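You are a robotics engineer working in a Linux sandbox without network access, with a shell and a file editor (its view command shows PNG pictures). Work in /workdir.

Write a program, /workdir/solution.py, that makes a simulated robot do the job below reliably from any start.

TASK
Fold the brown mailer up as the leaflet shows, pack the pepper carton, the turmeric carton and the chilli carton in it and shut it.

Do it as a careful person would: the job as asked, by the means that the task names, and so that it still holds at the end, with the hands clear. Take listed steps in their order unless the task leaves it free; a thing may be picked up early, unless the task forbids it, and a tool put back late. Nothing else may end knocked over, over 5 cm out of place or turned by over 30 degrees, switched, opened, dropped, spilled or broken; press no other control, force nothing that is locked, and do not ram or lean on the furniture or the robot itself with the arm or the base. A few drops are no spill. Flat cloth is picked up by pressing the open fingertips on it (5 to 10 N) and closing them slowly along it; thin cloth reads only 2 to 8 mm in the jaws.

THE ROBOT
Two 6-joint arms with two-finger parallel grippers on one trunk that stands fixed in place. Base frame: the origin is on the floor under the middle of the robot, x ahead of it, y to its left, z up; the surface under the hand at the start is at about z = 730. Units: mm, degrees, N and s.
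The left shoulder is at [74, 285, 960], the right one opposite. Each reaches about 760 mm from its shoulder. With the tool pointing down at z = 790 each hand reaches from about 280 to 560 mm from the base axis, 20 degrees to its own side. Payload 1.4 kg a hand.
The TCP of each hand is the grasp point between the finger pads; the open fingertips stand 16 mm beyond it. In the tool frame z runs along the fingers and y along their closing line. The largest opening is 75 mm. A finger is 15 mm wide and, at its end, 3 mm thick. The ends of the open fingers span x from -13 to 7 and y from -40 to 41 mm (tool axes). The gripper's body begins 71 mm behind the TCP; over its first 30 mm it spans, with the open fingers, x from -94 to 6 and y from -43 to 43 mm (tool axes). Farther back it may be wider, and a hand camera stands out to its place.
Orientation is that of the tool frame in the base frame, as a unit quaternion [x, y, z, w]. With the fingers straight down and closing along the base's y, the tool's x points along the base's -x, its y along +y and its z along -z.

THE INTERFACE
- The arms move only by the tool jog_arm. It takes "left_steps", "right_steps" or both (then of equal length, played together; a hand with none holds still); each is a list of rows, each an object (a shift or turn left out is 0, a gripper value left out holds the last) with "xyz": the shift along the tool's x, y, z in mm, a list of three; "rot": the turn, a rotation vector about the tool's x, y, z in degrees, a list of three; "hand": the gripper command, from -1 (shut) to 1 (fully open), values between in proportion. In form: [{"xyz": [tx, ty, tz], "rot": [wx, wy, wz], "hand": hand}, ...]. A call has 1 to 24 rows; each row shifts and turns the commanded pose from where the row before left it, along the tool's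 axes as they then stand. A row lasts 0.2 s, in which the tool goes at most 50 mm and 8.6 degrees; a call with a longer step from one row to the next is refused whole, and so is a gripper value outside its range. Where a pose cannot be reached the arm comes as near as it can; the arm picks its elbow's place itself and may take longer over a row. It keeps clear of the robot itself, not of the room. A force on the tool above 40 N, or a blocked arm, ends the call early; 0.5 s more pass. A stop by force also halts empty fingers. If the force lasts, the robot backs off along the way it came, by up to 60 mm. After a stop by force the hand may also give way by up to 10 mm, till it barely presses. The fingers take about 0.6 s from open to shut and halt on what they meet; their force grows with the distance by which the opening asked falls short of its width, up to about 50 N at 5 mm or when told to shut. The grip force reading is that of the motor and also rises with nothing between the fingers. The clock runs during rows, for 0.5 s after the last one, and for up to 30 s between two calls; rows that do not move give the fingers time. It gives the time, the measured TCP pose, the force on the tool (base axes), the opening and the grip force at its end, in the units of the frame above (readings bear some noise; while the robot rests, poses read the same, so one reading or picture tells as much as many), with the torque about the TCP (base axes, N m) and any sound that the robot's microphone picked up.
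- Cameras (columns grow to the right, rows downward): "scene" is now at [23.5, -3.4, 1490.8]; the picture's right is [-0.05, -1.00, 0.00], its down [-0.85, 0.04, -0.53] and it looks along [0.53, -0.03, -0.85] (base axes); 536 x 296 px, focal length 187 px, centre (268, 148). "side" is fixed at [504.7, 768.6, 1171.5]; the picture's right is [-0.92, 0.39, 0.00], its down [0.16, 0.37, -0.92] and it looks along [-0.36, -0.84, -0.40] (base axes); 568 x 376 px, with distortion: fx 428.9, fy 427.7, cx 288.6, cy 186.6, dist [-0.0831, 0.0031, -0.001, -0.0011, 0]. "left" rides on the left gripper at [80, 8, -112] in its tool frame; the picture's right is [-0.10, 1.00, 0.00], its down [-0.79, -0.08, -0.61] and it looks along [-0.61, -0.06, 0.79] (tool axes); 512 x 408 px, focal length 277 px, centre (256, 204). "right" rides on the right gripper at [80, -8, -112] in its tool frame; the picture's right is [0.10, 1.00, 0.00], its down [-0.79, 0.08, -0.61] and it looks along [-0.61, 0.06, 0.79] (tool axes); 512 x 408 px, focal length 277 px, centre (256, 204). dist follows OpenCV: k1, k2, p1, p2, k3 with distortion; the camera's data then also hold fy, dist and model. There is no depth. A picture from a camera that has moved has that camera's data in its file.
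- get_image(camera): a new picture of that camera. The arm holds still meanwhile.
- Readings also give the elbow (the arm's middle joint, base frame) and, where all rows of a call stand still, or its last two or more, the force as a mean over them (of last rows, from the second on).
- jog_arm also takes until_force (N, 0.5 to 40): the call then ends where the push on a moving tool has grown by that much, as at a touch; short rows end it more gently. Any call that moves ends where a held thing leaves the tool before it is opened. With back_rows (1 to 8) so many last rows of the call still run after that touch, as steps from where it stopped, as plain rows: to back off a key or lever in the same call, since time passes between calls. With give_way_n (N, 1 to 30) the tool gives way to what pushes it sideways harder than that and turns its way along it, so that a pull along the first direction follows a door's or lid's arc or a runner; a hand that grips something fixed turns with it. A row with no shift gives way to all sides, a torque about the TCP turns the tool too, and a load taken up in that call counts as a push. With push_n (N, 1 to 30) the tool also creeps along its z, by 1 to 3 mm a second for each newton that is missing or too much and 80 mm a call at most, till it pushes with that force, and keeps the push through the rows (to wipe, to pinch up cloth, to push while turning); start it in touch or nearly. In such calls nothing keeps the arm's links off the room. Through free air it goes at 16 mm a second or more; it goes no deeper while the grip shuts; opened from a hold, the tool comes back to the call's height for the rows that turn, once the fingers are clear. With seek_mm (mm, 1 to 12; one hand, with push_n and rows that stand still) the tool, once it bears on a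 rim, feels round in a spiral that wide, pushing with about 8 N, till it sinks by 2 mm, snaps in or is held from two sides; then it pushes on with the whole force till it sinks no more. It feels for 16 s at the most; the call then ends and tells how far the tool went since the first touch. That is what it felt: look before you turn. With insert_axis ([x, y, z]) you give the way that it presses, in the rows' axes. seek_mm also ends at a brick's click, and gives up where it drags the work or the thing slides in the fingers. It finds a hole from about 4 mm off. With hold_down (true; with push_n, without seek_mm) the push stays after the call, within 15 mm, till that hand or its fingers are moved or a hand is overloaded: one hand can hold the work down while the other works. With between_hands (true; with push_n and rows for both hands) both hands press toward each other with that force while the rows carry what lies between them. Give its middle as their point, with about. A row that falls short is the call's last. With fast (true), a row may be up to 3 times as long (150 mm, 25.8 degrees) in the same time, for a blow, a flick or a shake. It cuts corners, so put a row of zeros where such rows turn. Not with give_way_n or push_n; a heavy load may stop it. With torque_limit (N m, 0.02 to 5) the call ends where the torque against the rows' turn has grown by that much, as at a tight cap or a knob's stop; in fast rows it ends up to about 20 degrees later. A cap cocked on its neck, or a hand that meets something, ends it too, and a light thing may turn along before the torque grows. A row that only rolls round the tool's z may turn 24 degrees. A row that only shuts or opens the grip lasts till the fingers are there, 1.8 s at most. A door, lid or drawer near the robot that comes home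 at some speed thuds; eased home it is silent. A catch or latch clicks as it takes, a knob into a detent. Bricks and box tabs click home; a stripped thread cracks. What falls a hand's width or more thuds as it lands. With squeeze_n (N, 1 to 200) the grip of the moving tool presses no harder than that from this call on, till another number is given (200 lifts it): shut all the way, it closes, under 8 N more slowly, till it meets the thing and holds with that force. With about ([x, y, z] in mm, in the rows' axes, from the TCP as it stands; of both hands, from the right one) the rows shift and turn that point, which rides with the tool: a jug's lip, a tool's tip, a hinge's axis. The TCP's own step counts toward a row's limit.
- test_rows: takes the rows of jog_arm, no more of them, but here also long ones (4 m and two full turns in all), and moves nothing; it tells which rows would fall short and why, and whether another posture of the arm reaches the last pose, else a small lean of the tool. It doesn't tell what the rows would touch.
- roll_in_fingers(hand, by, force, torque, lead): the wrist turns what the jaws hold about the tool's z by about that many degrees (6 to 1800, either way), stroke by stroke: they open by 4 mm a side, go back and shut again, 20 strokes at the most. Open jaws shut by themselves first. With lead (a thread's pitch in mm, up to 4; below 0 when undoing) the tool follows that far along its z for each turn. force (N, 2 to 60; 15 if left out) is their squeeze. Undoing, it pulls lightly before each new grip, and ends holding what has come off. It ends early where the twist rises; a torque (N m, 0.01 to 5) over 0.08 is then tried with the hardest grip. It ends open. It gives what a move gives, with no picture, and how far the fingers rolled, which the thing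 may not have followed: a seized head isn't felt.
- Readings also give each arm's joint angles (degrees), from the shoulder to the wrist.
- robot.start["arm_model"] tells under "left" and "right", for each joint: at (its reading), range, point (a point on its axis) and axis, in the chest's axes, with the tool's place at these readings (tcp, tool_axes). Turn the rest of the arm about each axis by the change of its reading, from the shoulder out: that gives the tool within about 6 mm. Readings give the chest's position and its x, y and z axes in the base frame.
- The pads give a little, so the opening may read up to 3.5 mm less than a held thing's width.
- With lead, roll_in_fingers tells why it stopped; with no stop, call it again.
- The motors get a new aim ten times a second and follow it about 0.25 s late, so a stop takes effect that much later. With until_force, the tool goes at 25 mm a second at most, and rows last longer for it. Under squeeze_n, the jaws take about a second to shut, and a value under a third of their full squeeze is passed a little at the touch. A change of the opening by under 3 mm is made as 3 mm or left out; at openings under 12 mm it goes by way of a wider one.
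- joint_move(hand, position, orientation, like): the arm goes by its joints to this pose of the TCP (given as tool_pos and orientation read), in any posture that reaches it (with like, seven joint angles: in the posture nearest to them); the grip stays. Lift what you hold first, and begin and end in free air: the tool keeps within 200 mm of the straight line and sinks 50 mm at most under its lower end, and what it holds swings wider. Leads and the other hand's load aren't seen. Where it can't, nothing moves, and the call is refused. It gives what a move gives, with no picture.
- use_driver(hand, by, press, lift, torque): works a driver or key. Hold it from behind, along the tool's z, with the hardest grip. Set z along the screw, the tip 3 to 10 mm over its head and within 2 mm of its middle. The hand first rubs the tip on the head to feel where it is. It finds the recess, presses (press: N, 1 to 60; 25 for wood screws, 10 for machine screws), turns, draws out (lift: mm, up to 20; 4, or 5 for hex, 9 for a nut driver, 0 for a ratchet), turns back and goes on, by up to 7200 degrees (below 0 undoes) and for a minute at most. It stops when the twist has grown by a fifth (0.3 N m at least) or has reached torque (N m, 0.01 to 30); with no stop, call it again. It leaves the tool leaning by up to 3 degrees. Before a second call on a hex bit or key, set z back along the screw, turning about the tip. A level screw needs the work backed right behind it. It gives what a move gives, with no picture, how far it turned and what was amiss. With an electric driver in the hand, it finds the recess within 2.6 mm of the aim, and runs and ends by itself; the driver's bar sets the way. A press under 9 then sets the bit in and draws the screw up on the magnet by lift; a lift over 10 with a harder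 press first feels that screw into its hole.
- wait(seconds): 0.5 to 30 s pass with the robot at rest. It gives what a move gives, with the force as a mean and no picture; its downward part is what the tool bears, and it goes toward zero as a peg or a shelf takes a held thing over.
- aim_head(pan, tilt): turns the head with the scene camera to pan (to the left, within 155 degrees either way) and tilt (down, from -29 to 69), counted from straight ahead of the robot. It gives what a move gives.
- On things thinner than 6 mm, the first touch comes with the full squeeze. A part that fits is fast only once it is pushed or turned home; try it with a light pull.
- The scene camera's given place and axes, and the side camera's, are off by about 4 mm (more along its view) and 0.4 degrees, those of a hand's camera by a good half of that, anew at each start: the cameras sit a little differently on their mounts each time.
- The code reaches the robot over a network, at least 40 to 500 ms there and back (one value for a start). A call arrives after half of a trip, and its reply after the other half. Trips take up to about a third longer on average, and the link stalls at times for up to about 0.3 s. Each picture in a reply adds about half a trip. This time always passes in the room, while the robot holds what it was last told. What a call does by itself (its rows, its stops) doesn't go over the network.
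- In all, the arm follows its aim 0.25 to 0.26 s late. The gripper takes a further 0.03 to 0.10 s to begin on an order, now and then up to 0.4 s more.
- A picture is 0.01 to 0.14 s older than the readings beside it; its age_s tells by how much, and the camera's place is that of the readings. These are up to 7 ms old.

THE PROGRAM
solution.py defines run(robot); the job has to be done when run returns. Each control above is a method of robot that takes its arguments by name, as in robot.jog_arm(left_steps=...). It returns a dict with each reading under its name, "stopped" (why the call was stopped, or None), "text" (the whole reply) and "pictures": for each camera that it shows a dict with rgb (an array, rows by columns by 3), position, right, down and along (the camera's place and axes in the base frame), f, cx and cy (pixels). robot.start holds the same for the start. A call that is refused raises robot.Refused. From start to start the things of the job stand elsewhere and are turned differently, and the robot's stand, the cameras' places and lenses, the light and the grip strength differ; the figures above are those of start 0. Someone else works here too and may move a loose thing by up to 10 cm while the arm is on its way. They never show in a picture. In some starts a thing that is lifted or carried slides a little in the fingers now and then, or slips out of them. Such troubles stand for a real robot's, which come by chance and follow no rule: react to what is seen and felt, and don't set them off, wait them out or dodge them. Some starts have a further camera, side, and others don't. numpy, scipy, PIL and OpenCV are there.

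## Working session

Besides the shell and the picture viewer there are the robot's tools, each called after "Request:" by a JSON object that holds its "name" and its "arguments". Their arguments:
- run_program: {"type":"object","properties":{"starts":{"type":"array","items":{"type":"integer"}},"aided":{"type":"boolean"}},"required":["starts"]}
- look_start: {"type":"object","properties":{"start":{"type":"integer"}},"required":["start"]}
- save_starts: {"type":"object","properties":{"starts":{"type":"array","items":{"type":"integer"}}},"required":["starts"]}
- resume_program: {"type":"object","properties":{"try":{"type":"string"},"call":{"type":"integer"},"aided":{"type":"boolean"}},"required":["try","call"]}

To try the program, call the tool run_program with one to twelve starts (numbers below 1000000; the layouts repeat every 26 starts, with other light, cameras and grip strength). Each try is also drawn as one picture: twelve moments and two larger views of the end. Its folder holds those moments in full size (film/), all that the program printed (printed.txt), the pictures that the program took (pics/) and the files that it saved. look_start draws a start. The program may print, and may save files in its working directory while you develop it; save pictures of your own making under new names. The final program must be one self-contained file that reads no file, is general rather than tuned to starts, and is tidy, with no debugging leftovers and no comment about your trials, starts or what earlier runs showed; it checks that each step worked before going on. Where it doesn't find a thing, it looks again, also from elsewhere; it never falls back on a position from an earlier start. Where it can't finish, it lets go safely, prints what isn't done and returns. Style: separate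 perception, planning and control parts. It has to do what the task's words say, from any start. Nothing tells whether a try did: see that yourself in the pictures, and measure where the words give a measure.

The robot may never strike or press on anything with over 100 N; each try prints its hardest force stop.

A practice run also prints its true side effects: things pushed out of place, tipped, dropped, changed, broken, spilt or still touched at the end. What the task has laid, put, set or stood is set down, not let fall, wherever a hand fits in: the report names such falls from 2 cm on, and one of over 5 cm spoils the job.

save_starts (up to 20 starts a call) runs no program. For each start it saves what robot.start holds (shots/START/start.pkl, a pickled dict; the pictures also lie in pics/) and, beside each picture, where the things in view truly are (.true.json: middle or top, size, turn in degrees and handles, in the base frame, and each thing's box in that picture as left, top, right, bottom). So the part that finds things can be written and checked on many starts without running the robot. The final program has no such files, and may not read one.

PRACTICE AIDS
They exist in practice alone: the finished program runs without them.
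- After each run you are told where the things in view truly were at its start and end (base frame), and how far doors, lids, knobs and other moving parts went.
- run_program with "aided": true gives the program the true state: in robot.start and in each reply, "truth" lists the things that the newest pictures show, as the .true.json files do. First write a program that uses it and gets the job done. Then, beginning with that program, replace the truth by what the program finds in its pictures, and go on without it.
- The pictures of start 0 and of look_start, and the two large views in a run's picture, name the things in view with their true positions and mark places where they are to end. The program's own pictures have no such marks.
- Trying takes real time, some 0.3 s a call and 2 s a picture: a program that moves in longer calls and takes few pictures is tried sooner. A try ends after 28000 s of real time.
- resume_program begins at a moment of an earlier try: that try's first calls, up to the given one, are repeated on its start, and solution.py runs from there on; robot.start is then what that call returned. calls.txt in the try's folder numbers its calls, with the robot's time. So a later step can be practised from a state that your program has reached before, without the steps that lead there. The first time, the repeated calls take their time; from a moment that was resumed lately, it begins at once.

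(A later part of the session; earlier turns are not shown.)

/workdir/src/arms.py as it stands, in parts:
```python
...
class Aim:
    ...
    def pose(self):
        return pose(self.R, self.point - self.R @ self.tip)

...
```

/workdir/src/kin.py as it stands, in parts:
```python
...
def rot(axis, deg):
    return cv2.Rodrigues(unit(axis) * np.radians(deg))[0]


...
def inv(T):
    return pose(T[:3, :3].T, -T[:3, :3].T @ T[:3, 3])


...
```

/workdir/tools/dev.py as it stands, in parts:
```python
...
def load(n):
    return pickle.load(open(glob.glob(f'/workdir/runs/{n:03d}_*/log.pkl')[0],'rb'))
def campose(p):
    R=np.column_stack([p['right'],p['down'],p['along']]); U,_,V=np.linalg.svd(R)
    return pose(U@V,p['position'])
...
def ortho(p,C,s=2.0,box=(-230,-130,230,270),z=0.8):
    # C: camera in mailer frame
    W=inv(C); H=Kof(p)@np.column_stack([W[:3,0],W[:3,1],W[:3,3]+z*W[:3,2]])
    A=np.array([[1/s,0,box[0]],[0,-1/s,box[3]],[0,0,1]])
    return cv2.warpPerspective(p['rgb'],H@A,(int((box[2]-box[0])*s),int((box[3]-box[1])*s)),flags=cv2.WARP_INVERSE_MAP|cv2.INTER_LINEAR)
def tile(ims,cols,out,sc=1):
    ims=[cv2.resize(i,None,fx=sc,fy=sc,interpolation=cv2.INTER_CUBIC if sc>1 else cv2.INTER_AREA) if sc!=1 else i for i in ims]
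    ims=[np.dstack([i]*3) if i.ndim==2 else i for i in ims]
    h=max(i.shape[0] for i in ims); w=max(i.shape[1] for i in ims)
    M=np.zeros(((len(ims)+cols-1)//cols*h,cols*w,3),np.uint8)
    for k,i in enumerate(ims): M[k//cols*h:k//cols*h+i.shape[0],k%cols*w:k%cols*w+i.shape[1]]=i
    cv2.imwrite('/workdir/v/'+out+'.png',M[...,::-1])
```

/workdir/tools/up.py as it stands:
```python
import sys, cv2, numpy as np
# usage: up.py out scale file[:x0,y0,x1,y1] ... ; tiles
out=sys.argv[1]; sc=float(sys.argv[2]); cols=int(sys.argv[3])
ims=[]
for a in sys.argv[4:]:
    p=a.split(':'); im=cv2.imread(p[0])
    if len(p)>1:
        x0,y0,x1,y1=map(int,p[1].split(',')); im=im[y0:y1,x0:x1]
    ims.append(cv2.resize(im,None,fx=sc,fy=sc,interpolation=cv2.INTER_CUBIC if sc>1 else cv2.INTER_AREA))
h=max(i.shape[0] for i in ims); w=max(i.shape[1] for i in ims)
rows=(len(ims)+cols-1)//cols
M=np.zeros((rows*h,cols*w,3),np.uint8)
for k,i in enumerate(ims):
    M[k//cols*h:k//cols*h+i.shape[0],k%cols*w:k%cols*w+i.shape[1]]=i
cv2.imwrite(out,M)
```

Request:
{"name": "run_program", "arguments": {"starts": [0,10,13,18], "aided": true}}

```text
start 0: the program ran to its end; ended at 45 s after 26 calls; force stops 0; side effects: none; picture: runs/032_start0/film.png
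truly, at the start (base frame, mm): brown mailer middle [237.0, -30.0, 741.0], turned -90.0 degrees; pepper carton middle [276.0, 310.0, 748.0], turned -164.0 degrees; brown mailer inside top [241.0, -30.0, 742.0], turned -90.0 degrees; turmeric carton middle [217.0, -333.0, 748.0], turned -117.0 degrees; chilli carton middle [354.0, -392.0, 748.0], turned 95.0 degrees; brown mailer left back ear middle [307.0, 73.0, 741.0], turned to 0.0 degrees (shut 90.0, open 0.0); brown mailer left outer wall middle [237.0, 82.0, 741.0], turned to 0.0 degrees (shut 90.0, open 0.0); brown mailer back wall middle [309.0, -30.0, 741.0], turned to -0.0 degrees (shut 90.0, open 0.0); sample parcel work board middle [305.0, -30.0, 735.0], turned -90.0 degrees; brown mailer left wall top middle [237.0, 110.0, 741.0], turned to -0.0 degrees (shut 90.0, open 0.0); brown mailer left lid wing middle [381.0, 66.0, 741.0], turned to 0.0 degrees (shut 90.0, open 0.0); brown mailer left inner wall middle [237.0, 138.0, 741.0], turned to -0.0 degrees (shut 90.0, open 0.0); brown mailer left front ear middle [167.0, 73.0, 741.0], turned to -0.0 degrees (shut 90.0, open 0.0); brown mailer lid middle [380.0, -30.0, 741.0], turned to -0.0 degrees (shut 90.0, open 0.0); brown mailer front wall middle [165.0, -30.0, 741.0], turned to 0.0 degrees (shut 90.0, open 0.0); brown mailer right inner wall middle [237.0, -198.0, 741.0], turned to -0.0 degrees (shut 90.0, open 0.0)
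truly, at the end (base frame, mm): brown mailer middle [237.0, -30.0, 741.0], turned -90.0 degrees; pepper carton middle [276.0, 310.0, 748.0], turned -164.0 degrees; brown mailer inside top [241.0, -30.0, 742.0], turned -90.0 degrees; turmeric carton middle [217.0, -333.0, 748.0], turned -117.0 degrees; chilli carton middle [354.0, -392.0, 748.0], turned 95.0 degrees; brown mailer right lid wing middle [381.0, -127.0, 741.0], turned to 0.0 degrees (shut 90.0, open 0.0); brown mailer left lid wing middle [381.0, 66.0, 741.0], turned to 0.0 degrees (shut 90.0, open 0.0); brown mailer right back ear middle [307.0, -133.0, 741.0], turned to 0.0 degrees (shut 90.0, open 0.0); brown mailer left back ear middle [307.0, 73.0, 741.0], turned to 0.0 degrees (shut 90.0, open 0.0); brown mailer lid middle [380.0, -30.0, 741.0], turned to -0.0 degrees (shut 90.0, open 0.0); brown mailer back wall middle [309.0, -30.0, 741.0], turned to -0.0 degrees (shut 90.0, open 0.0); brown mailer right outer wall middle [237.0, -142.0, 741.0], turned to 0.0 degrees (shut 90.0, open 0.0); brown mailer left outer wall middle [237.0, 82.0, 741.0], turned to 0.0 degrees (shut 90.0, open 0.0); sample parcel work board middle [305.0, -30.0, 735.0], turned -90.0 degrees; brown mailer right wall top middle [237.0, -170.0, 741.0], turned to -0.0 degrees (shut 90.0, open 0.0); brown mailer left wall top middle [237.0, 110.0, 741.0], turned to -0.0 degrees (shut 90.0, open 0.0)
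truly, parts that move: brown mailer left back ear turns from 90 (shut) to 0 (open) degrees: 0 at the start, 0 to 0 on the way, 0 at the end; brown mailer left outer wall turns from 90 (shut) to 0 (open) degrees: 0 at the start, 0 to 0 on the way, 0 at the end; brown mailer back wall turns from 90 (shut) to 0 (open) degrees: -0 at the start, -0 to -0 on the way, -0 at the end; brown mailer left wall top turns from 90 (shut) to 0 (open) degrees: -0 at the start, -0 to -0 on the way, -0 at the end; brown mailer left lid wing turns from 90 (shut) to 0 (open) degrees: 0 at the start, 0 to 0 on the way, 0 at the end; brown mailer left inner wall turns from 90 (shut) to 0 (open) degrees: -0 at the start, -0 to -0 on the way, -0 at the end; brown mailer left front ear turns from 90 (shut) to 0 (open) degrees: -0 at the start, -0 to -0 on the way, -0 at the end; brown mailer lid turns from 90 (shut) to 0 (open) degrees: -0 at the start, -0 to -0 on the way, -0 at the end
#6 11s (8, -12) -60 M237,-30,-90  |r [62.  -3.2  0.5] F[-2.  1.  0.] |l [62.2 -1.2  1.1] F[ 2. -1.  1.]
#9 15s (5, -14) 0 M237,-30,-90  |r [92.9 -1.6  0.7] F[-0.  0.  2.] |l [95.2 -0.7  0.4] F[-1.  2.  1.]
#12 21s (45, -5) -90 M237,-30,-90  |r [63.   0.1 -1.1] F[-1. -2.  0.] |l [62.6  0.2 -0.6] F[ 1. -0.  1.]
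#15 28s (12, -33) -96 M237,-30,-90  |r [62.9 -2.5 -1.8] F[-1.  2. -0.] |l [60.5 -1.3  0.7] F[ 0. -0.  1.]
#18 33s (35, 0) -140 M237,-30,-90  |r [62.8  1.  -1.5] F[ 0. -2.  0.] |l [61.6  2.7  0.3] F[ 0. -2.  1.]
#21 38s (32, 0) 0 M237,-30,-90  |r [61.8 -2.2 -0.9] F[ 1.  1. -1.] |l [61.7 -1.5 -1.8] F[-1.  2. -1.]
#24 43s (20, 10) -90 M237,-30,-90  |r [60.8  0.5  0.3] F[ 1. -4.  0.] |l [59.7  0.5  1.3] F[-0. -2.  0.]

start 10: the program ran to its end; ended at 30 s after 26 calls; force stops 0; side effects: none; picture: runs/032_start10/film.png
truly, at the start (base frame, mm): brown mailer middle [400.0, 29.0, 741.0], turned -171.0 degrees; pepper carton middle [184.0, 120.0, 748.0], turned -130.0 degrees; brown mailer inside top [400.0, 25.0, 742.0], turned -171.0 degrees; turmeric carton middle [544.0, -255.0, 748.0], turned 122.0 degrees; chilli carton middle [629.0, -329.0, 748.0], turned 107.0 degrees; brown mailer right front ear middle [287.0, 83.0, 741.0], turned to -0.0 degrees (shut 90.0, open 0.0); brown mailer front wall middle [389.0, 100.0, 741.0], turned to 0.0 degrees (shut 90.0, open 0.0); brown mailer right outer wall middle [289.0, 12.0, 741.0], turned to 0.0 degrees (shut 90.0, open 0.0); brown mailer right wall top middle [261.0, 8.0, 741.0], turned to -0.0 degrees (shut 90.0, open 0.0); brown mailer right inner wall middle [234.0, 4.0, 741.0], turned to -0.0 degrees (shut 90.0, open 0.0); brown mailer right back ear middle [308.0, -56.0, 741.0], turned to 0.0 degrees (shut 90.0, open 0.0); brown mailer back wall middle [410.0, -42.0, 741.0], turned to -0.0 degrees (shut 90.0, open 0.0); sample parcel work board middle [449.0, -18.0, 735.0], turned -45.0 degrees; brown mailer left front ear middle [491.0, 114.0, 741.0], turned to -0.0 degrees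 (shut 90.0, open 0.0); brown mailer left outer wall middle [510.0, 46.0, 741.0], turned to 0.0 degrees (shut 90.0, open 0.0); brown mailer right lid wing middle [326.0, -128.0, 741.0], turned to 0.0 degrees (shut 90.0, open 0.0)
truly, at the end (base frame, mm): brown mailer middle [400.0, 29.0, 741.0], turned -171.0 degrees; pepper carton middle [184.0, 120.0, 748.0], turned -130.0 degrees; brown mailer inside top [400.0, 25.0, 742.0], turned -171.0 degrees; turmeric carton middle [544.0, -255.0, 748.0], turned 122.0 degrees; chilli carton middle [629.0, -329.0, 748.0], turned 107.0 degrees; brown mailer lid middle [421.0, -112.0, 741.0], turned to -0.0 degrees (shut 90.0, open 0.0); brown mailer front wall middle [389.0, 100.0, 741.0], turned to 0.0 degrees (shut 90.0, open 0.0); brown mailer back wall middle [410.0, -42.0, 741.0], turned to -0.0 degrees (shut 90.0, open 0.0); brown mailer left front ear middle [491.0, 114.0, 741.0], turned to -0.0 degrees (shut 90.0, open 0.0); brown mailer tuck flap middle [431.0, -179.0, 741.0], turned to -0.0 degrees (shut 90.0, open 0.0); brown mailer right lid wing middle [326.0, -128.0, 741.0], turned to 0.0 degrees (shut 90.0, open 0.0); brown mailer left lid wing middle [517.0, -99.0, 741.0], turned to 0.0 degrees (shut 90.0, open 0.0); brown mailer left outer wall middle [510.0, 46.0, 741.0], turned to 0.0 degrees (shut 90.0, open 0.0); sample parcel work board middle [449.0, -18.0, 735.0], turned -45.0 degrees; brown mailer left wall top middle [538.0, 50.0, 741.0], turned to -0.0 degrees (shut 90.0, open 0.0); brown mailer right back ear middle [308.0, -56.0, 741.0], turned to 0.0 degrees (shut 90.0, open 0.0)
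truly, parts that move: brown mailer right front ear turns from 90 (shut) to 0 (open) degrees: -0 at the start, -0 to -0 on the way, -0 at the end; brown mailer front wall turns from 90 (shut) to 0 (open) degrees: 0 at the start, 0 to 0 on the way, 0 at the end; brown mailer right outer wall turns from 90 (shut) to 0 (open) degrees: 0 at the start, 0 to 0 on the way, 0 at the end; brown mailer right wall top turns from 90 (shut) to 0 (open) degrees: -0 at the start, -0 to -0 on the way, -0 at the end; brown mailer right inner wall turns from 90 (shut) to 0 (open) degrees: -0 at the start, -0 to -0 on the way, -0 at the end; brown mailer right back ear turns from 90 (shut) to 0 (open) degrees: 0 at the start, 0 to 0 on the way, 0 at the end; brown mailer back wall turns from 90 (shut) to 0 (open) degrees: -0 at the start, -0 to -0 on the way, -0 at the end; brown mailer left front ear turns from 90 (shut) to 0 (open) degrees: -0 at the start, -0 to -0 on the way, -0 at the end
#6 9s (8, -12) -60 M400,29,-171  |r [58.5 -2.9  0.2] F[ 1. -1.  0.] |l [62.  -0.8  3.1] F[ 1. -0.  1.]
#9 12s (5, -14) 0 M400,29,-171  |r [94.6 -2.1  1.1] F[-0.  0.  2.] |l [94.4 -1.6  0.6] F[ 3. -3. -0.]
#12 16s (45, -5) -90 M400,29,-171  |r [63.1 -1.3 -1.2] F[-0. -3.  0.] |l [64.1  0.2 -1.4] F[-1. -3.  0.]
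#15 18s (12, -33) -96 M400,29,-171  |r [61.6 -1.7 -2.9] F[-2.  2. -1.] |l [62.9 -1.6 -2.2] F[-1.  3. -0.]
#18 21s (35, 0) -140 M400,29,-171  |r [64.  -0.6 -1.5] F[-1. -5.  0.] |l [63.5  1.3 -0.2] F[ 1. -4.  0.]
#21 26s (32, 0) 0 M400,29,-171  |r [60.9 -0.8 -1. ] F[-1.  1. -1.] |l [62.1 -1.5 -2.2] F[-0. -0.  0.]
#24 30s (20, 10) -90 M400,29,-171  |r [60.  -0.5  1.3] F[ 2. -5.  0.] |l [60.3  1.   0.8] F[ 2. -4.  1.]

start 13: the program ran to its end; ended at 41 s after 26 calls; force stops 0; side effects: none; picture: runs/032_start13/film.png
truly, at the start (base frame, mm): brown mailer middle [401.0, -66.0, 741.0], turned -45.0 degrees; pepper carton middle [216.0, 7.0, 748.0], turned -156.0 degrees; brown mailer inside top [404.0, -63.0, 742.0], turned -45.0 degrees; turmeric carton middle [617.0, -248.0, 748.0], turned 51.0 degrees; chilli carton middle [595.0, -140.0, 748.0], turned 114.0 degrees; brown mailer left inner wall middle [282.0, 53.0, 741.0], turned to -0.0 degrees (shut 90.0, open 0.0); brown mailer left wall top middle [302.0, 33.0, 741.0], turned to -0.0 degrees (shut 90.0, open 0.0); brown mailer left outer wall middle [322.0, 13.0, 741.0], turned to 0.0 degrees (shut 90.0, open 0.0); brown mailer left front ear middle [278.0, -43.0, 741.0], turned to -0.0 degrees (shut 90.0, open 0.0); brown mailer left back ear middle [378.0, 57.0, 741.0], turned to 0.0 degrees (shut 90.0, open 0.0); brown mailer front wall middle [350.0, -116.0, 741.0], turned to 0.0 degrees (shut 90.0, open 0.0); brown mailer left lid wing middle [434.0, 104.0, 741.0], turned to 0.0 degrees (shut 90.0, open 0.0); brown mailer back wall middle [452.0, -15.0, 741.0], turned to -0.0 degrees (shut 90.0, open 0.0); sample parcel work board middle [449.0, -18.0, 735.0], turned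 -45.0 degrees; brown mailer right front ear middle [424.0, -188.0, 741.0], turned to -0.0 degrees (shut 90.0, open 0.0); brown mailer lid middle [502.0, 35.0, 741.0], turned to -0.0 degrees (shut 90.0, open 0.0)
truly, at the end (base frame, mm): brown mailer middle [401.0, -66.0, 741.0], turned -45.0 degrees; pepper carton middle [216.0, 7.0, 748.0], turned -156.0 degrees; brown mailer inside top [404.0, -63.0, 742.0], turned -45.0 degrees; turmeric carton middle [617.0, -248.0, 748.0], turned 51.0 degrees; chilli carton middle [595.0, -140.0, 748.0], turned 114.0 degrees; brown mailer right outer wall middle [480.0, -145.0, 741.0], turned to 0.0 degrees (shut 90.0, open 0.0); brown mailer left lid wing middle [434.0, 104.0, 741.0], turned to 0.0 degrees (shut 90.0, open 0.0); brown mailer right front ear middle [424.0, -188.0, 741.0], turned to -0.0 degrees (shut 90.0, open 0.0); brown mailer right wall top middle [500.0, -165.0, 741.0], turned to -0.0 degrees (shut 90.0, open 0.0); brown mailer lid middle [502.0, 35.0, 741.0], turned to -0.0 degrees (shut 90.0, open 0.0); brown mailer left back ear middle [378.0, 57.0, 741.0], turned to 0.0 degrees (shut 90.0, open 0.0); brown mailer back wall middle [452.0, -15.0, 741.0], turned to -0.0 degrees (shut 90.0, open 0.0); sample parcel work board middle [449.0, -18.0, 735.0], turned -45.0 degrees; brown mailer right inner wall middle [520.0, -185.0, 741.0], turned to -0.0 degrees (shut 90.0, open 0.0); brown mailer right back ear middle [523.0, -89.0, 741.0], turned to 0.0 degrees (shut 90.0, open 0.0); brown mailer front wall middle [350.0, -116.0, 741.0], turned to 0.0 degrees (shut 90.0, open 0.0)
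truly, parts that move: brown mailer left inner wall turns from 90 (shut) to 0 (open) degrees: -0 at the start, -0 to -0 on the way, -0 at the end; brown mailer left wall top turns from 90 (shut) to 0 (open) degrees: -0 at the start, -0 to -0 on the way, -0 at the end; brown mailer left outer wall turns from 90 (shut) to 0 (open) degrees: 0 at the start, 0 to 0 on the way, 0 at the end; brown mailer left front ear turns from 90 (shut) to 0 (open) degrees: -0 at the start, -0 to -0 on the way, -0 at the end; brown mailer left back ear turns from 90 (shut) to 0 (open) degrees: 0 at the start, 0 to 0 on the way, 0 at the end; brown mailer front wall turns from 90 (shut) to 0 (open) degrees: 0 at the start, 0 to 0 on the way, 0 at the end; brown mailer left lid wing turns from 90 (shut) to 0 (open) degrees: 0 at the start, 0 to 0 on the way, 0 at the end; brown mailer back wall turns from 90 (shut) to 0 (open) degrees: -0 at the start, -0 to -0 on the way, -0 at the end
#6 11s (8, -12) -60 M401,-66,-45  |r [63.2 -1.8  2.3] F[-0. -1.  1.] |l [60.8 -2.8  0.3] F[ 3. -2. -0.]
#9 16s (5, -14) 0 M401,-66,-45  |r [95.9 -1.6 -0.1] F[-1.  1.  1.] |l [94.9 -2.1 -1.3] F[ 0. -2. -0.]
#12 21s (45, -5) -90 M401,-66,-45  |r [63.8  0.3 -0.9] F[-1. -3.  1.] |l [63.1  0.9 -0.2] F[-0. -0.  1.]
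#15 25s (12, -33) -96 M401,-66,-45  |r [62.1 -0.8 -0.6] F[-1.  3. -0.] |l [62.  -2.1 -1.7] F[-2.  3. -1.]
#18 29s (35, 0) -140 M401,-66,-45  |r [64.1  1.4 -1.8] F[-1. -4.  0.] |l [62.1  0.6 -1.1] F[ 0. -3.  0.]
#21 35s (32, 0) 0 M401,-66,-45  |r [62.2  0.  -1.2] F[-0.  2.  0.] |l [61.1 -1.4 -0.5] F[-2.  4.  0.]
#24 40s (20, 10) -90 M401,-66,-45  |r [60.6  1.9  1.2] F[ 0. -6. -0.] |l [60.4 -1.5  0.9] F[ 1. -5. -0.]

start 18: the program ran to its end; ended at 29 s after 23 calls; force stops 0; side effects: none; picture: runs/032_start18/film.png
truly, at the start (base frame, mm): brown mailer middle [499.0, -104.0, 741.0], turned -47.0 degrees; pepper carton middle [331.0, 228.0, 748.0], turned -5.0 degrees; brown mailer inside top [502.0, -101.0, 742.0], turned -47.0 degrees; turmeric carton middle [676.0, -260.0, 748.0], turned -31.0 degrees; chilli carton middle [768.0, -223.0, 748.0], turned 61.0 degrees; brown mailer left inner wall middle [385.0, 20.0, 741.0], turned to -0.0 degrees (shut 90.0, open 0.0); brown mailer left wall top middle [404.0, 0.0, 741.0], turned to -0.0 degrees (shut 90.0, open 0.0); brown mailer left outer wall middle [423.0, -21.0, 741.0], turned to 0.0 degrees (shut 90.0, open 0.0); brown mailer left back ear middle [481.0, 20.0, 741.0], turned to 0.0 degrees (shut 90.0, open 0.0); brown mailer left front ear middle [377.0, -75.0, 741.0], turned to -0.0 degrees (shut 90.0, open 0.0); sample parcel work board middle [487.0, 8.0, 735.0], turned -45.0 degrees; brown mailer front wall middle [446.0, -152.0, 741.0], turned to 0.0 degrees (shut 90.0, open 0.0); brown mailer left lid wing middle [539.0, 65.0, 741.0], turned to 0.0 degrees (shut 90.0, open 0.0); brown mailer back wall middle [552.0, -55.0, 741.0], turned to -0.0 degrees (shut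 90.0, open 0.0); brown mailer right front ear middle [517.0, -227.0, 741.0], turned to -0.0 degrees (shut 90.0, open 0.0); brown mailer lid middle [604.0, -7.0, 741.0], turned to -0.0 degrees (shut 90.0, open 0.0)
truly, at the end (base frame, mm): brown mailer middle [499.0, -104.0, 741.0], turned -47.0 degrees; pepper carton middle [331.0, 228.0, 748.0], turned -5.0 degrees; brown mailer inside top [502.0, -101.0, 742.0], turned -47.0 degrees; turmeric carton middle [676.0, -260.0, 748.0], turned -31.0 degrees; chilli carton middle [768.0, -223.0, 748.0], turned 61.0 degrees; brown mailer left lid wing middle [539.0, 65.0, 741.0], turned to 0.0 degrees (shut 90.0, open 0.0); brown mailer right front ear middle [517.0, -227.0, 741.0], turned to -0.0 degrees (shut 90.0, open 0.0); brown mailer right outer wall middle [574.0, -186.0, 741.0], turned to 0.0 degrees (shut 90.0, open 0.0); brown mailer left back ear middle [481.0, 20.0, 741.0], turned to 0.0 degrees (shut 90.0, open 0.0); brown mailer right wall top middle [594.0, -207.0, 741.0], turned to -0.0 degrees (shut 90.0, open 0.0); sample parcel work board middle [487.0, 8.0, 735.0], turned -45.0 degrees; brown mailer right inner wall middle [612.0, -227.0, 741.0], turned to -0.0 degrees (shut 90.0, open 0.0); brown mailer lid middle [604.0, -7.0, 741.0], turned to -0.0 degrees (shut 90.0, open 0.0); brown mailer front wall middle [446.0, -152.0, 741.0], turned to 0.0 degrees (shut 90.0, open 0.0); brown mailer back wall middle [552.0, -55.0, 741.0], turned to -0.0 degrees (shut 90.0, open 0.0); brown mailer tuck flap middle [654.0, 39.0, 741.0], turned to -0.0 degrees (shut 90.0, open 0.0)
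truly, parts that move: brown mailer left inner wall turns from 90 (shut) to 0 (open) degrees: -0 at the start, -0 to -0 on the way, -0 at the end; brown mailer left wall top turns from 90 (shut) to 0 (open) degrees: -0 at the start, -0 to -0 on the way, -0 at the end; brown mailer left outer wall turns from 90 (shut) to 0 (open) degrees: 0 at the start, 0 to 0 on the way, 0 at the end; brown mailer left back ear turns from 90 (shut) to 0 (open) degrees: 0 at the start, 0 to 0 on the way, 0 at the end; brown mailer left front ear turns from 90 (shut) to 0 (open) degrees: -0 at the start, -0 to -0 on the way, -0 at the end; brown mailer front wall turns from 90 (shut) to 0 (open) degrees: 0 at the start, 0 to 0 on the way, 0 at the end; brown mailer left lid wing turns from 90 (shut) to 0 (open) degrees: 0 at the start, 0 to 0 on the way, 0 at the end; brown mailer back wall turns from 90 (shut) to 0 (open) degrees: -0 at the start, -0 to -0 on the way, -0 at the end
#6 10s (8, -12) -60 M499,-104,-47  |r [59.7 -1.4  1.5] F[ 1. -2. -1.] |l [60.9  2.   1.8] F[ 4. -5. -1.]
#9 13s (5, -14) 0 M499,-104,-47  |r [94.3 -1.5 -1. ] F[ 0.  0. -1.] |l [95.  -1.4 -0.2] F[ 2. -4.  0.]
#12 17s (45, -5) -90 M499,-104,-47  |r [63.7  0.9 -0.3] F[ 0. -0.  1.] |l [63.  -1.3 -0.7] F[ 1. -3.  1.]
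#15 20s (12, -33) -96 M499,-104,-47  |r [60.8 -1.2 -1.3] F[-1.  3. -1.] |l [63.  -2.9 -1.9] F[-2.  3. -2.]
#18 23s (35, 0) -140 M499,-104,-47  |r [63.2  0.7 -0.2] F[-0. -7.  1.] |l [63.8  1.4  0.6] F[ 1. -6. -1.]
#21 28s (32, 0) 0 M499,-104,-47  |r [61.6 -0.2 -1. ] F[ 0.  6. -0.] |l [62.  -0.2 -0.9] F[ 1. -2. -0.]
(20, 10) -90 the right hand does not reach [ 528. -139.  741.]
```

```bash
cd /workdir; for d in $(ls -d runs/* | tail -4); do echo $d; ls -l --time-style=full-iso $d | awk '{print $7,$9}' | tr '\n' ' '; echo; cat $d/printed.txt | cut -c1-170; done
```

```text
runs/032_start0
  00:00:00.000000000 calls.txt 04:11:28.465869166 film 00:00:00.000000000 film.png 04:11:15.941869729 log.pkl 04:11:15.920701026 pics 04:11:12.825869869 printed.txt 04:09:40.403619272 solution.py 
#6 11s (8, -12) -60 M237,-30,-90  |r [62.  -3.2  0.5] F[-2.  1.  0.] |l [62.2 -1.2  1.1] F[ 2. -1.  1.]
#9 15s (5, -14) 0 M237,-30,-90  |r [92.9 -1.6  0.7] F[-0.  0.  2.] |l [95.2 -0.7  0.4] F[-1.  2.  1.]
#12 21s (45, -5) -90 M237,-30,-90  |r [63.   0.1 -1.1] F[-1. -2.  0.] |l [62.6  0.2 -0.6] F[ 1. -0.  1.]
#15 28s (12, -33) -96 M237,-30,-90  |r [62.9 -2.5 -1.8] F[-1.  2. -0.] |l [60.5 -1.3  0.7] F[ 0. -0.  1.]
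#18 33s (35, 0) -140 M237,-30,-90  |r [62.8  1.  -1.5] F[ 0. -2.  0.] |l [61.6  2.7  0.3] F[ 0. -2.  1.]
#21 38s (32, 0) 0 M237,-30,-90  |r [61.8 -2.2 -0.9] F[ 1.  1. -1.] |l [61.7 -1.5 -1.8] F[-1.  2. -1.]
#24 43s (20, 10) -90 M237,-30,-90  |r [60.8  0.5  0.3] F[ 1. -4.  0.] |l [59.7  0.5  1.3] F[-0. -2.  0.]
runs/032_start10
  00:00:00.000000000 calls.txt 04:11:03.949870267 film 00:00:00.000000000 film.png 04:10:54.001870714 log.pkl 04:10:53.973968256 pics 04:10:51.873870810 printed.txt 04:09:40.610664455 solution.py 
#6 9s (8, -12) -60 M400,29,-171  |r [58.5 -2.9  0.2] F[ 1. -1.  0.] |l [62.  -0.8  3.1] F[ 1. -0.  1.]
#9 12s (5, -14) 0 M400,29,-171  |r [94.6 -2.1  1.1] F[-0.  0.  2.] |l [94.4 -1.6  0.6] F[ 3. -3. -0.]
#12 16s (45, -5) -90 M400,29,-171  |r [63.1 -1.3 -1.2] F[-0. -3.  0.] |l [64.1  0.2 -1.4] F[-1. -3.  0.]
#15 18s (12, -33) -96 M400,29,-171  |r [61.6 -1.7 -2.9] F[-2.  2. -1.] |l [62.9 -1.6 -2.2] F[-1.  3. -0.]
#18 21s (35, 0) -140 M400,29,-171  |r [64.  -0.6 -1.5] F[-1. -5.  0.] |l [63.5  1.3 -0.2] F[ 1. -4.  0.]
#21 26s (32, 0) 0 M400,29,-171  |r [60.9 -0.8 -1. ] F[-1.  1. -1.] |l [62.1 -1.5 -2.2] F[-0. -0.  0.]
#24 30s (20, 10) -90 M400,29,-171  |r [60.  -0.5  1.3] F[ 2. -5.  0.] |l [60.3  1.   0.8] F[ 2. -4.  1.]
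runs/032_start13
  00:00:00.000000000 calls.txt 04:11:22.157869449 film 00:00:00.000000000 film.png 04:11:10.189869987 log.pkl 04:11:10.168132912 pics 04:11:06.613870148 printed.txt 04:09:40.005814516 solution.py 
#6 11s (8, -12) -60 M401,-66,-45  |r [63.2 -1.8  2.3] F[-0. -1.  1.] |l [60.8 -2.8  0.3] F[ 3. -2. -0.]
#9 16s (5, -14) 0 M401,-66,-45  |r [95.9 -1.6 -0.1] F[-1.  1.  1.] |l [94.9 -2.1 -1.3] F[ 0. -2. -0.]
#12 21s (45, -5) -90 M401,-66,-45  |r [63.8  0.3 -0.9] F[-1. -3.  1.] |l [63.1  0.9 -0.2] F[-0. -0.  1.]
#15 25s (12, -33) -96 M401,-66,-45  |r [62.1 -0.8 -0.6] F[-1.  3. -0.] |l [62.  -2.1 -1.7] F[-2.  3. -1.]
#18 29s (35, 0) -140 M401,-66,-45  |r [64.1  1.4 -1.8] F[-1. -4.  0.] |l [62.1  0.6 -1.1] F[ 0. -3.  0.]
#21 35s (32, 0) 0 M401,-66,-45  |r [62.2  0.  -1.2] F[-0.  2.  0.] |l [61.1 -1.4 -0.5] F[-2.  4.  0.]
#24 40s (20, 10) -90 M401,-66,-45  |r [60.6  1.9  1.2] F[ 0. -6. -0.] |l [60.4 -1.5  0.9] F[ 1. -5. -0.]
runs/032_start18
  00:00:00.000000000 calls.txt 04:10:59.301870476 film 00:00:00.000000000 film.png 04:10:47.781870993 log.pkl 04:10:47.764296969 pics 04:10:47.773870994 printed.txt 04:09:40.235689861 solution.py 
#6 10s (8, -12) -60 M499,-104,-47  |r [59.7 -1.4  1.5] F[ 1. -2. -1.] |l [60.9  2.   1.8] F[ 4. -5. -1.]
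#9 13s (5, -14) 0 M499,-104,-47  |r [94.3 -1.5 -1. ] F[ 0.  0. -1.] |l [95.  -1.4 -0.2] F[ 2. -4.  0.]
#12 17s (45, -5) -90 M499,-104,-47  |r [63.7  0.9 -0.3] F[ 0. -0.  1.] |l [63.  -1.3 -0.7] F[ 1. -3.  1.]
#15 20s (12, -33) -96 M499,-104,-47  |r [60.8 -1.2 -1.3] F[-1.  3. -1.] |l [63.  -2.9 -1.9] F[-2.  3. -2.]
#18 23s (35, 0) -140 M499,-104,-47  |r [63.2  0.7 -0.2] F[-0. -7.  1.] |l [63.8  1.4  0.6] F[ 1. -6. -1.]
#21 28s (32, 0) 0 M499,-104,-47  |r [61.6 -0.2 -1. ] F[ 0.  6. -0.] |l [62.  -0.2 -0.9] F[ 1. -2. -0.]
(20, 10) -90 the right hand does not reach [ 528. -139.  741.]
```

```bash
cd /workdir; python3 tools/up.py v/a.png 1.7 2 runs/032_start{0,10,13,18}/pics/003_scene.png 2>/dev/null || ls runs/032_start0/pics; ls runs/032_start10/pics/*.png | tr '\n' ' '
```

```text
000_left.json
000_left.png
000_right.json
000_right.png
000_scene.json
000_scene.png
000_side.json
000_side.png
004_scene.json
004_scene.png
005_left.json
005_left.png
006_right.json
006_right.png
009_left.json
009_left.png
010_right.json
010_right.png
012_left.json
012_left.png
013_right.json
013_right.png
016_left.json
016_left.png
017_right.json
017_right.png
021_left.json
021_left.png
022_right.json
022_right.png
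024_left.json
024_left.png
025_right.json
025_right.png
028_left.json
028_left.png
030_right.json
030_right.png
032_left.json
032_left.png
033_right.json
033_right.png
runs/032_start10/pics/000_left.png runs/032_start10/pics/000_right.png runs/032_start10/pics/000_scene.png runs/032_start10/pics/000_side.png runs/032_start10/pics/003_scene.png runs/032_start10/pics/004_left.png runs/032_start10/pics/005_right.png runs/032_start10/pics/007_left.png runs/032_start10/pics/008_right.png runs/032_start10/pics/011_left.png runs/032_start10/pics/012_right.png runs/032_start10/pics/014_left.png runs/032_start10/pics/015_right.png runs/032_start10/pics/018_left.png runs/032_start10/pics/019_right.png runs/032_start10/pics/021_left.png runs/032_start10/pics/022_right.png runs/032_start10/pics/025_left.png runs/032_start10/pics/026_right.png runs/032_start10/pics/028_left.png runs/032_start10/pics/029_right.png 
```

```bash
cd /workdir; cat > /tmp/a.py <<'E'
import sys; sys.path.insert(0,'/workdir/tools')
from dev import *
ims=[]
for s in (0,10,13,18):
    L=pickle.load(open(f'/workdir/runs/032_start{s}/log.pkl','rb'))
    p=[e['reply']['pictures']['scene'] for e in L['log'] if e['call']=='get_image' and e['args']['camera']=='scene'][0]
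    if s==0: print({k:v for k,v in p.items() if k!='rgb'}); print([ (e['call'],list(e['reply'].keys())) for e in L['log'][:1]+L['log'][3:4]])
    ims.append(p['rgb'])
    C=campose(p); M=pose(rot(Z,-90),[400,0,740])
    o=ortho(p,inv(M)@C,0.5,(-536,-260,536,332),0)
    ims.append(o)
tile(ims,2,'a',1.5)
E
python3 /tmp/a.py
```

```text
{'position': array([  23.6,   -0. , 1490.8]), 'right': array([-0., -1.,  0.]), 'down': array([-0.85,  0.  , -0.53]), 'along': array([ 0.53, -0.  , -0.85]), 'f': 186.8, 'cx': 268.0, 'cy': 148.0, 'age_s': 0.032}
[('aim_head', ['stopped', 'time', 'left_tool_pos', 'left_orientation', 'left_contact_force', 'left_moment', 'left_gripper_width', 'left_grasp_force', 'left_joint angles', 'left_elbow', 'right_tool_pos', 'right_orientation', 'right_contact_force', 'right_moment', 'right_gripper_width', 'right_grasp_force', 'right_joint angles', 'right_elbow', 'chest position', 'chest axes', 'head pan, tilt', 'truth', 'pictures']), ('get_image', ['stopped', 'taken', 'truth', 'pictures'])]
```

View /workdir/v/a.png

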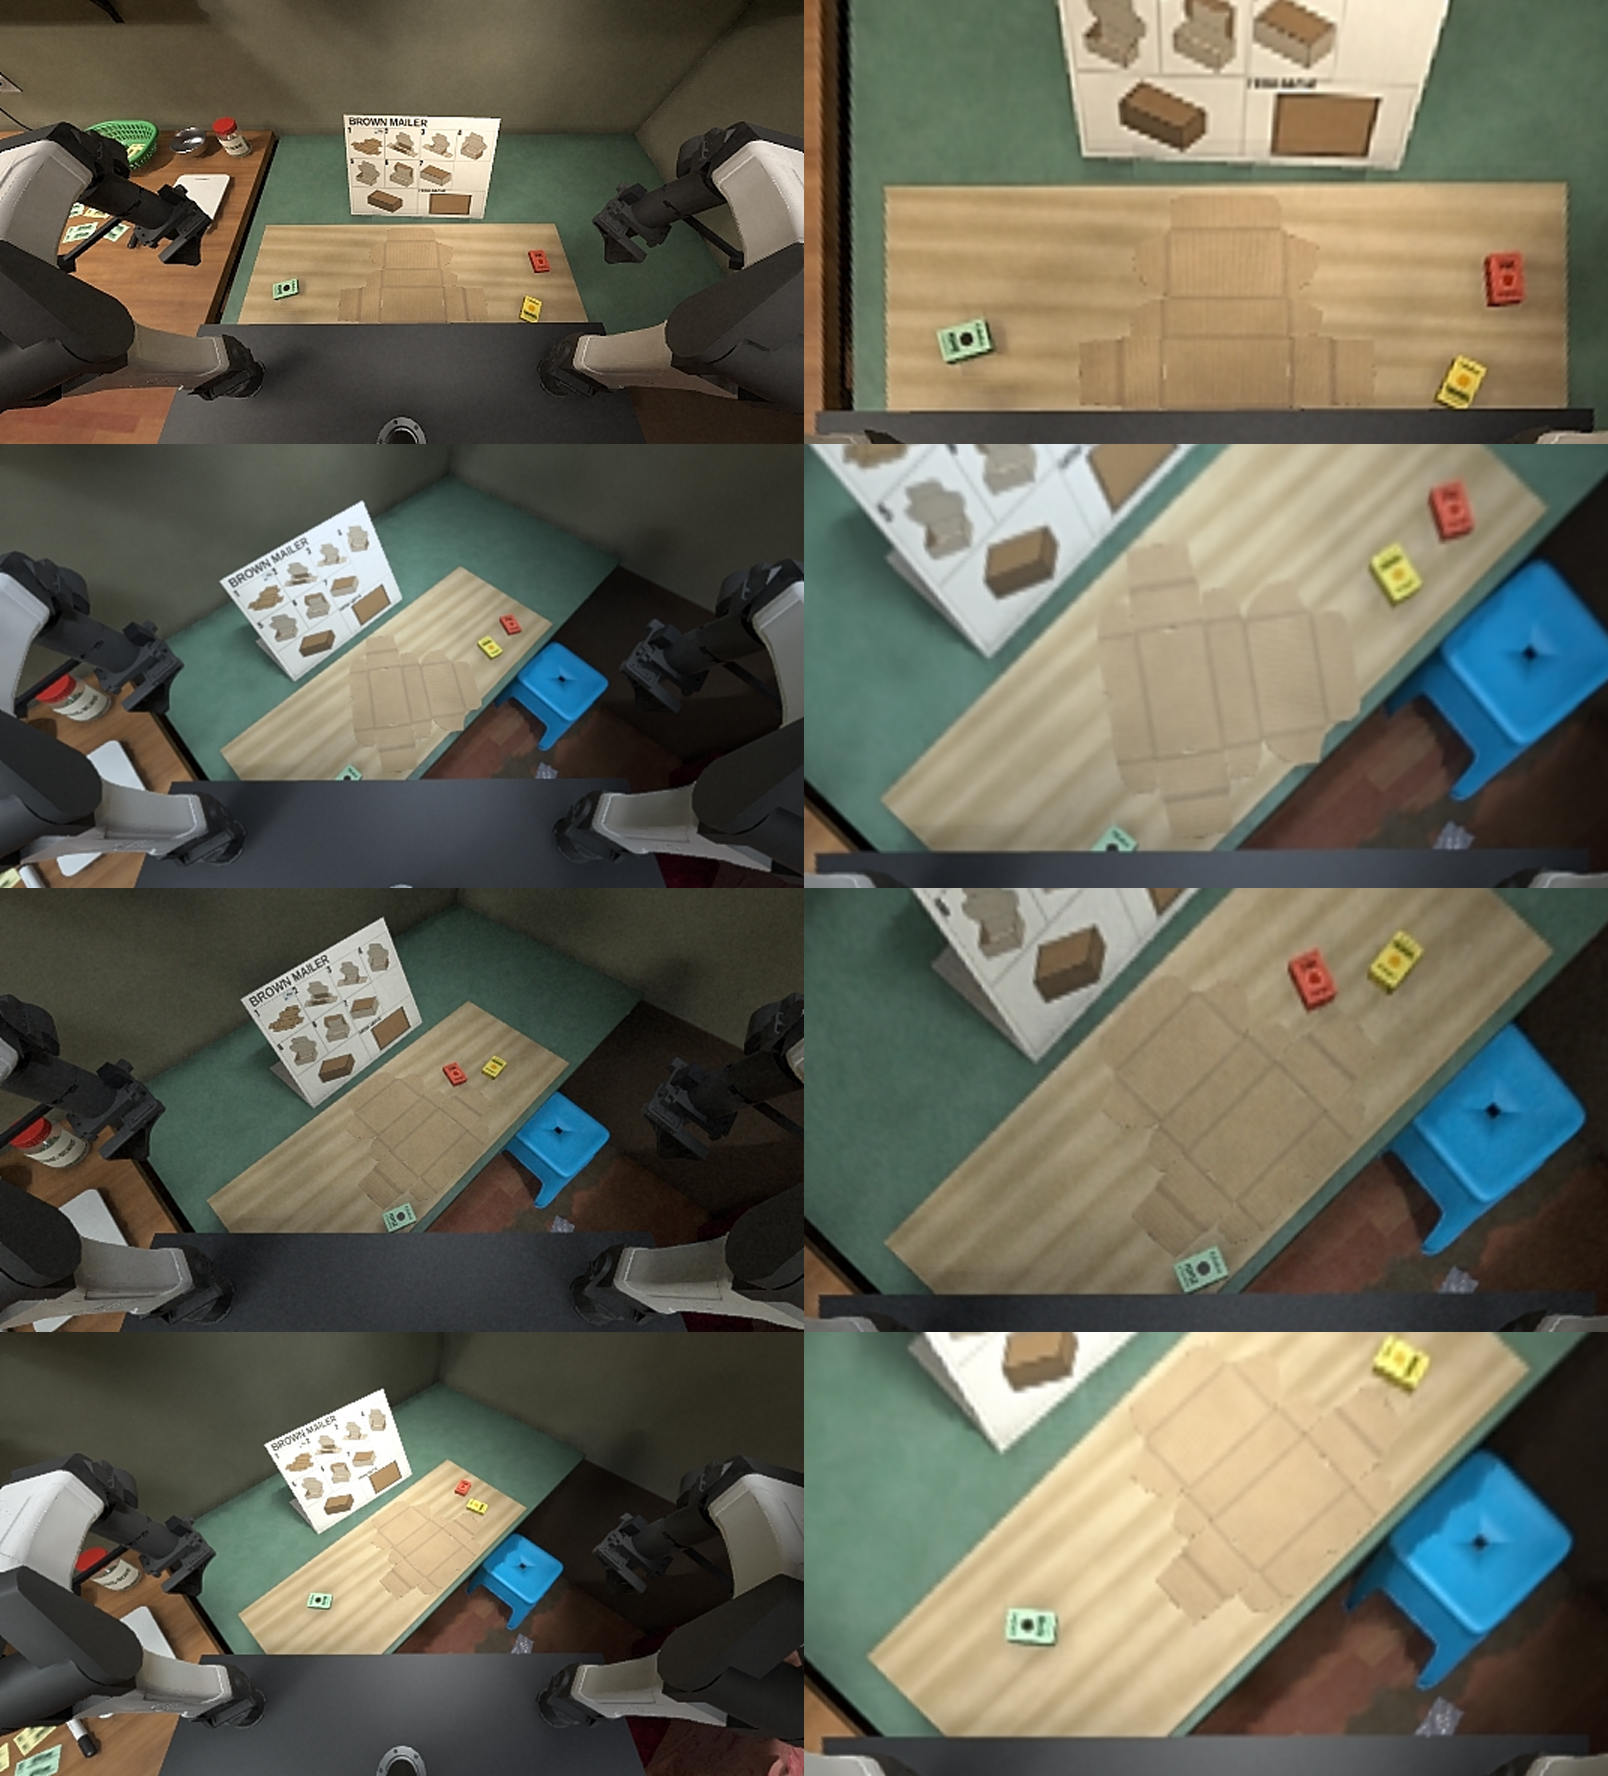

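```bash
cd /workdir; cat > /tmp/a.py <<'E'
import sys; sys.path.insert(0,'/workdir/tools')
from dev import *
ims=[]
for s,ks in ((0,(3,4,9)),(10,(2,5,7)),(13,(3,6,10)),(18,(2,7,12))):
    L=pickle.load(open(f'/workdir/runs/032_start{s}/log.pkl','rb'))
    P=[list(e['reply']['pictures'].values())[0] for e in L['log'] if e['call']=='get_image' and e['args']['camera']!='scene']
    ims+=[P[k]['rgb'][:330] for k in ks]
tile(ims,3,'a',1.0)
E
python3 /tmp/a.py
```

```text
(no output)
```

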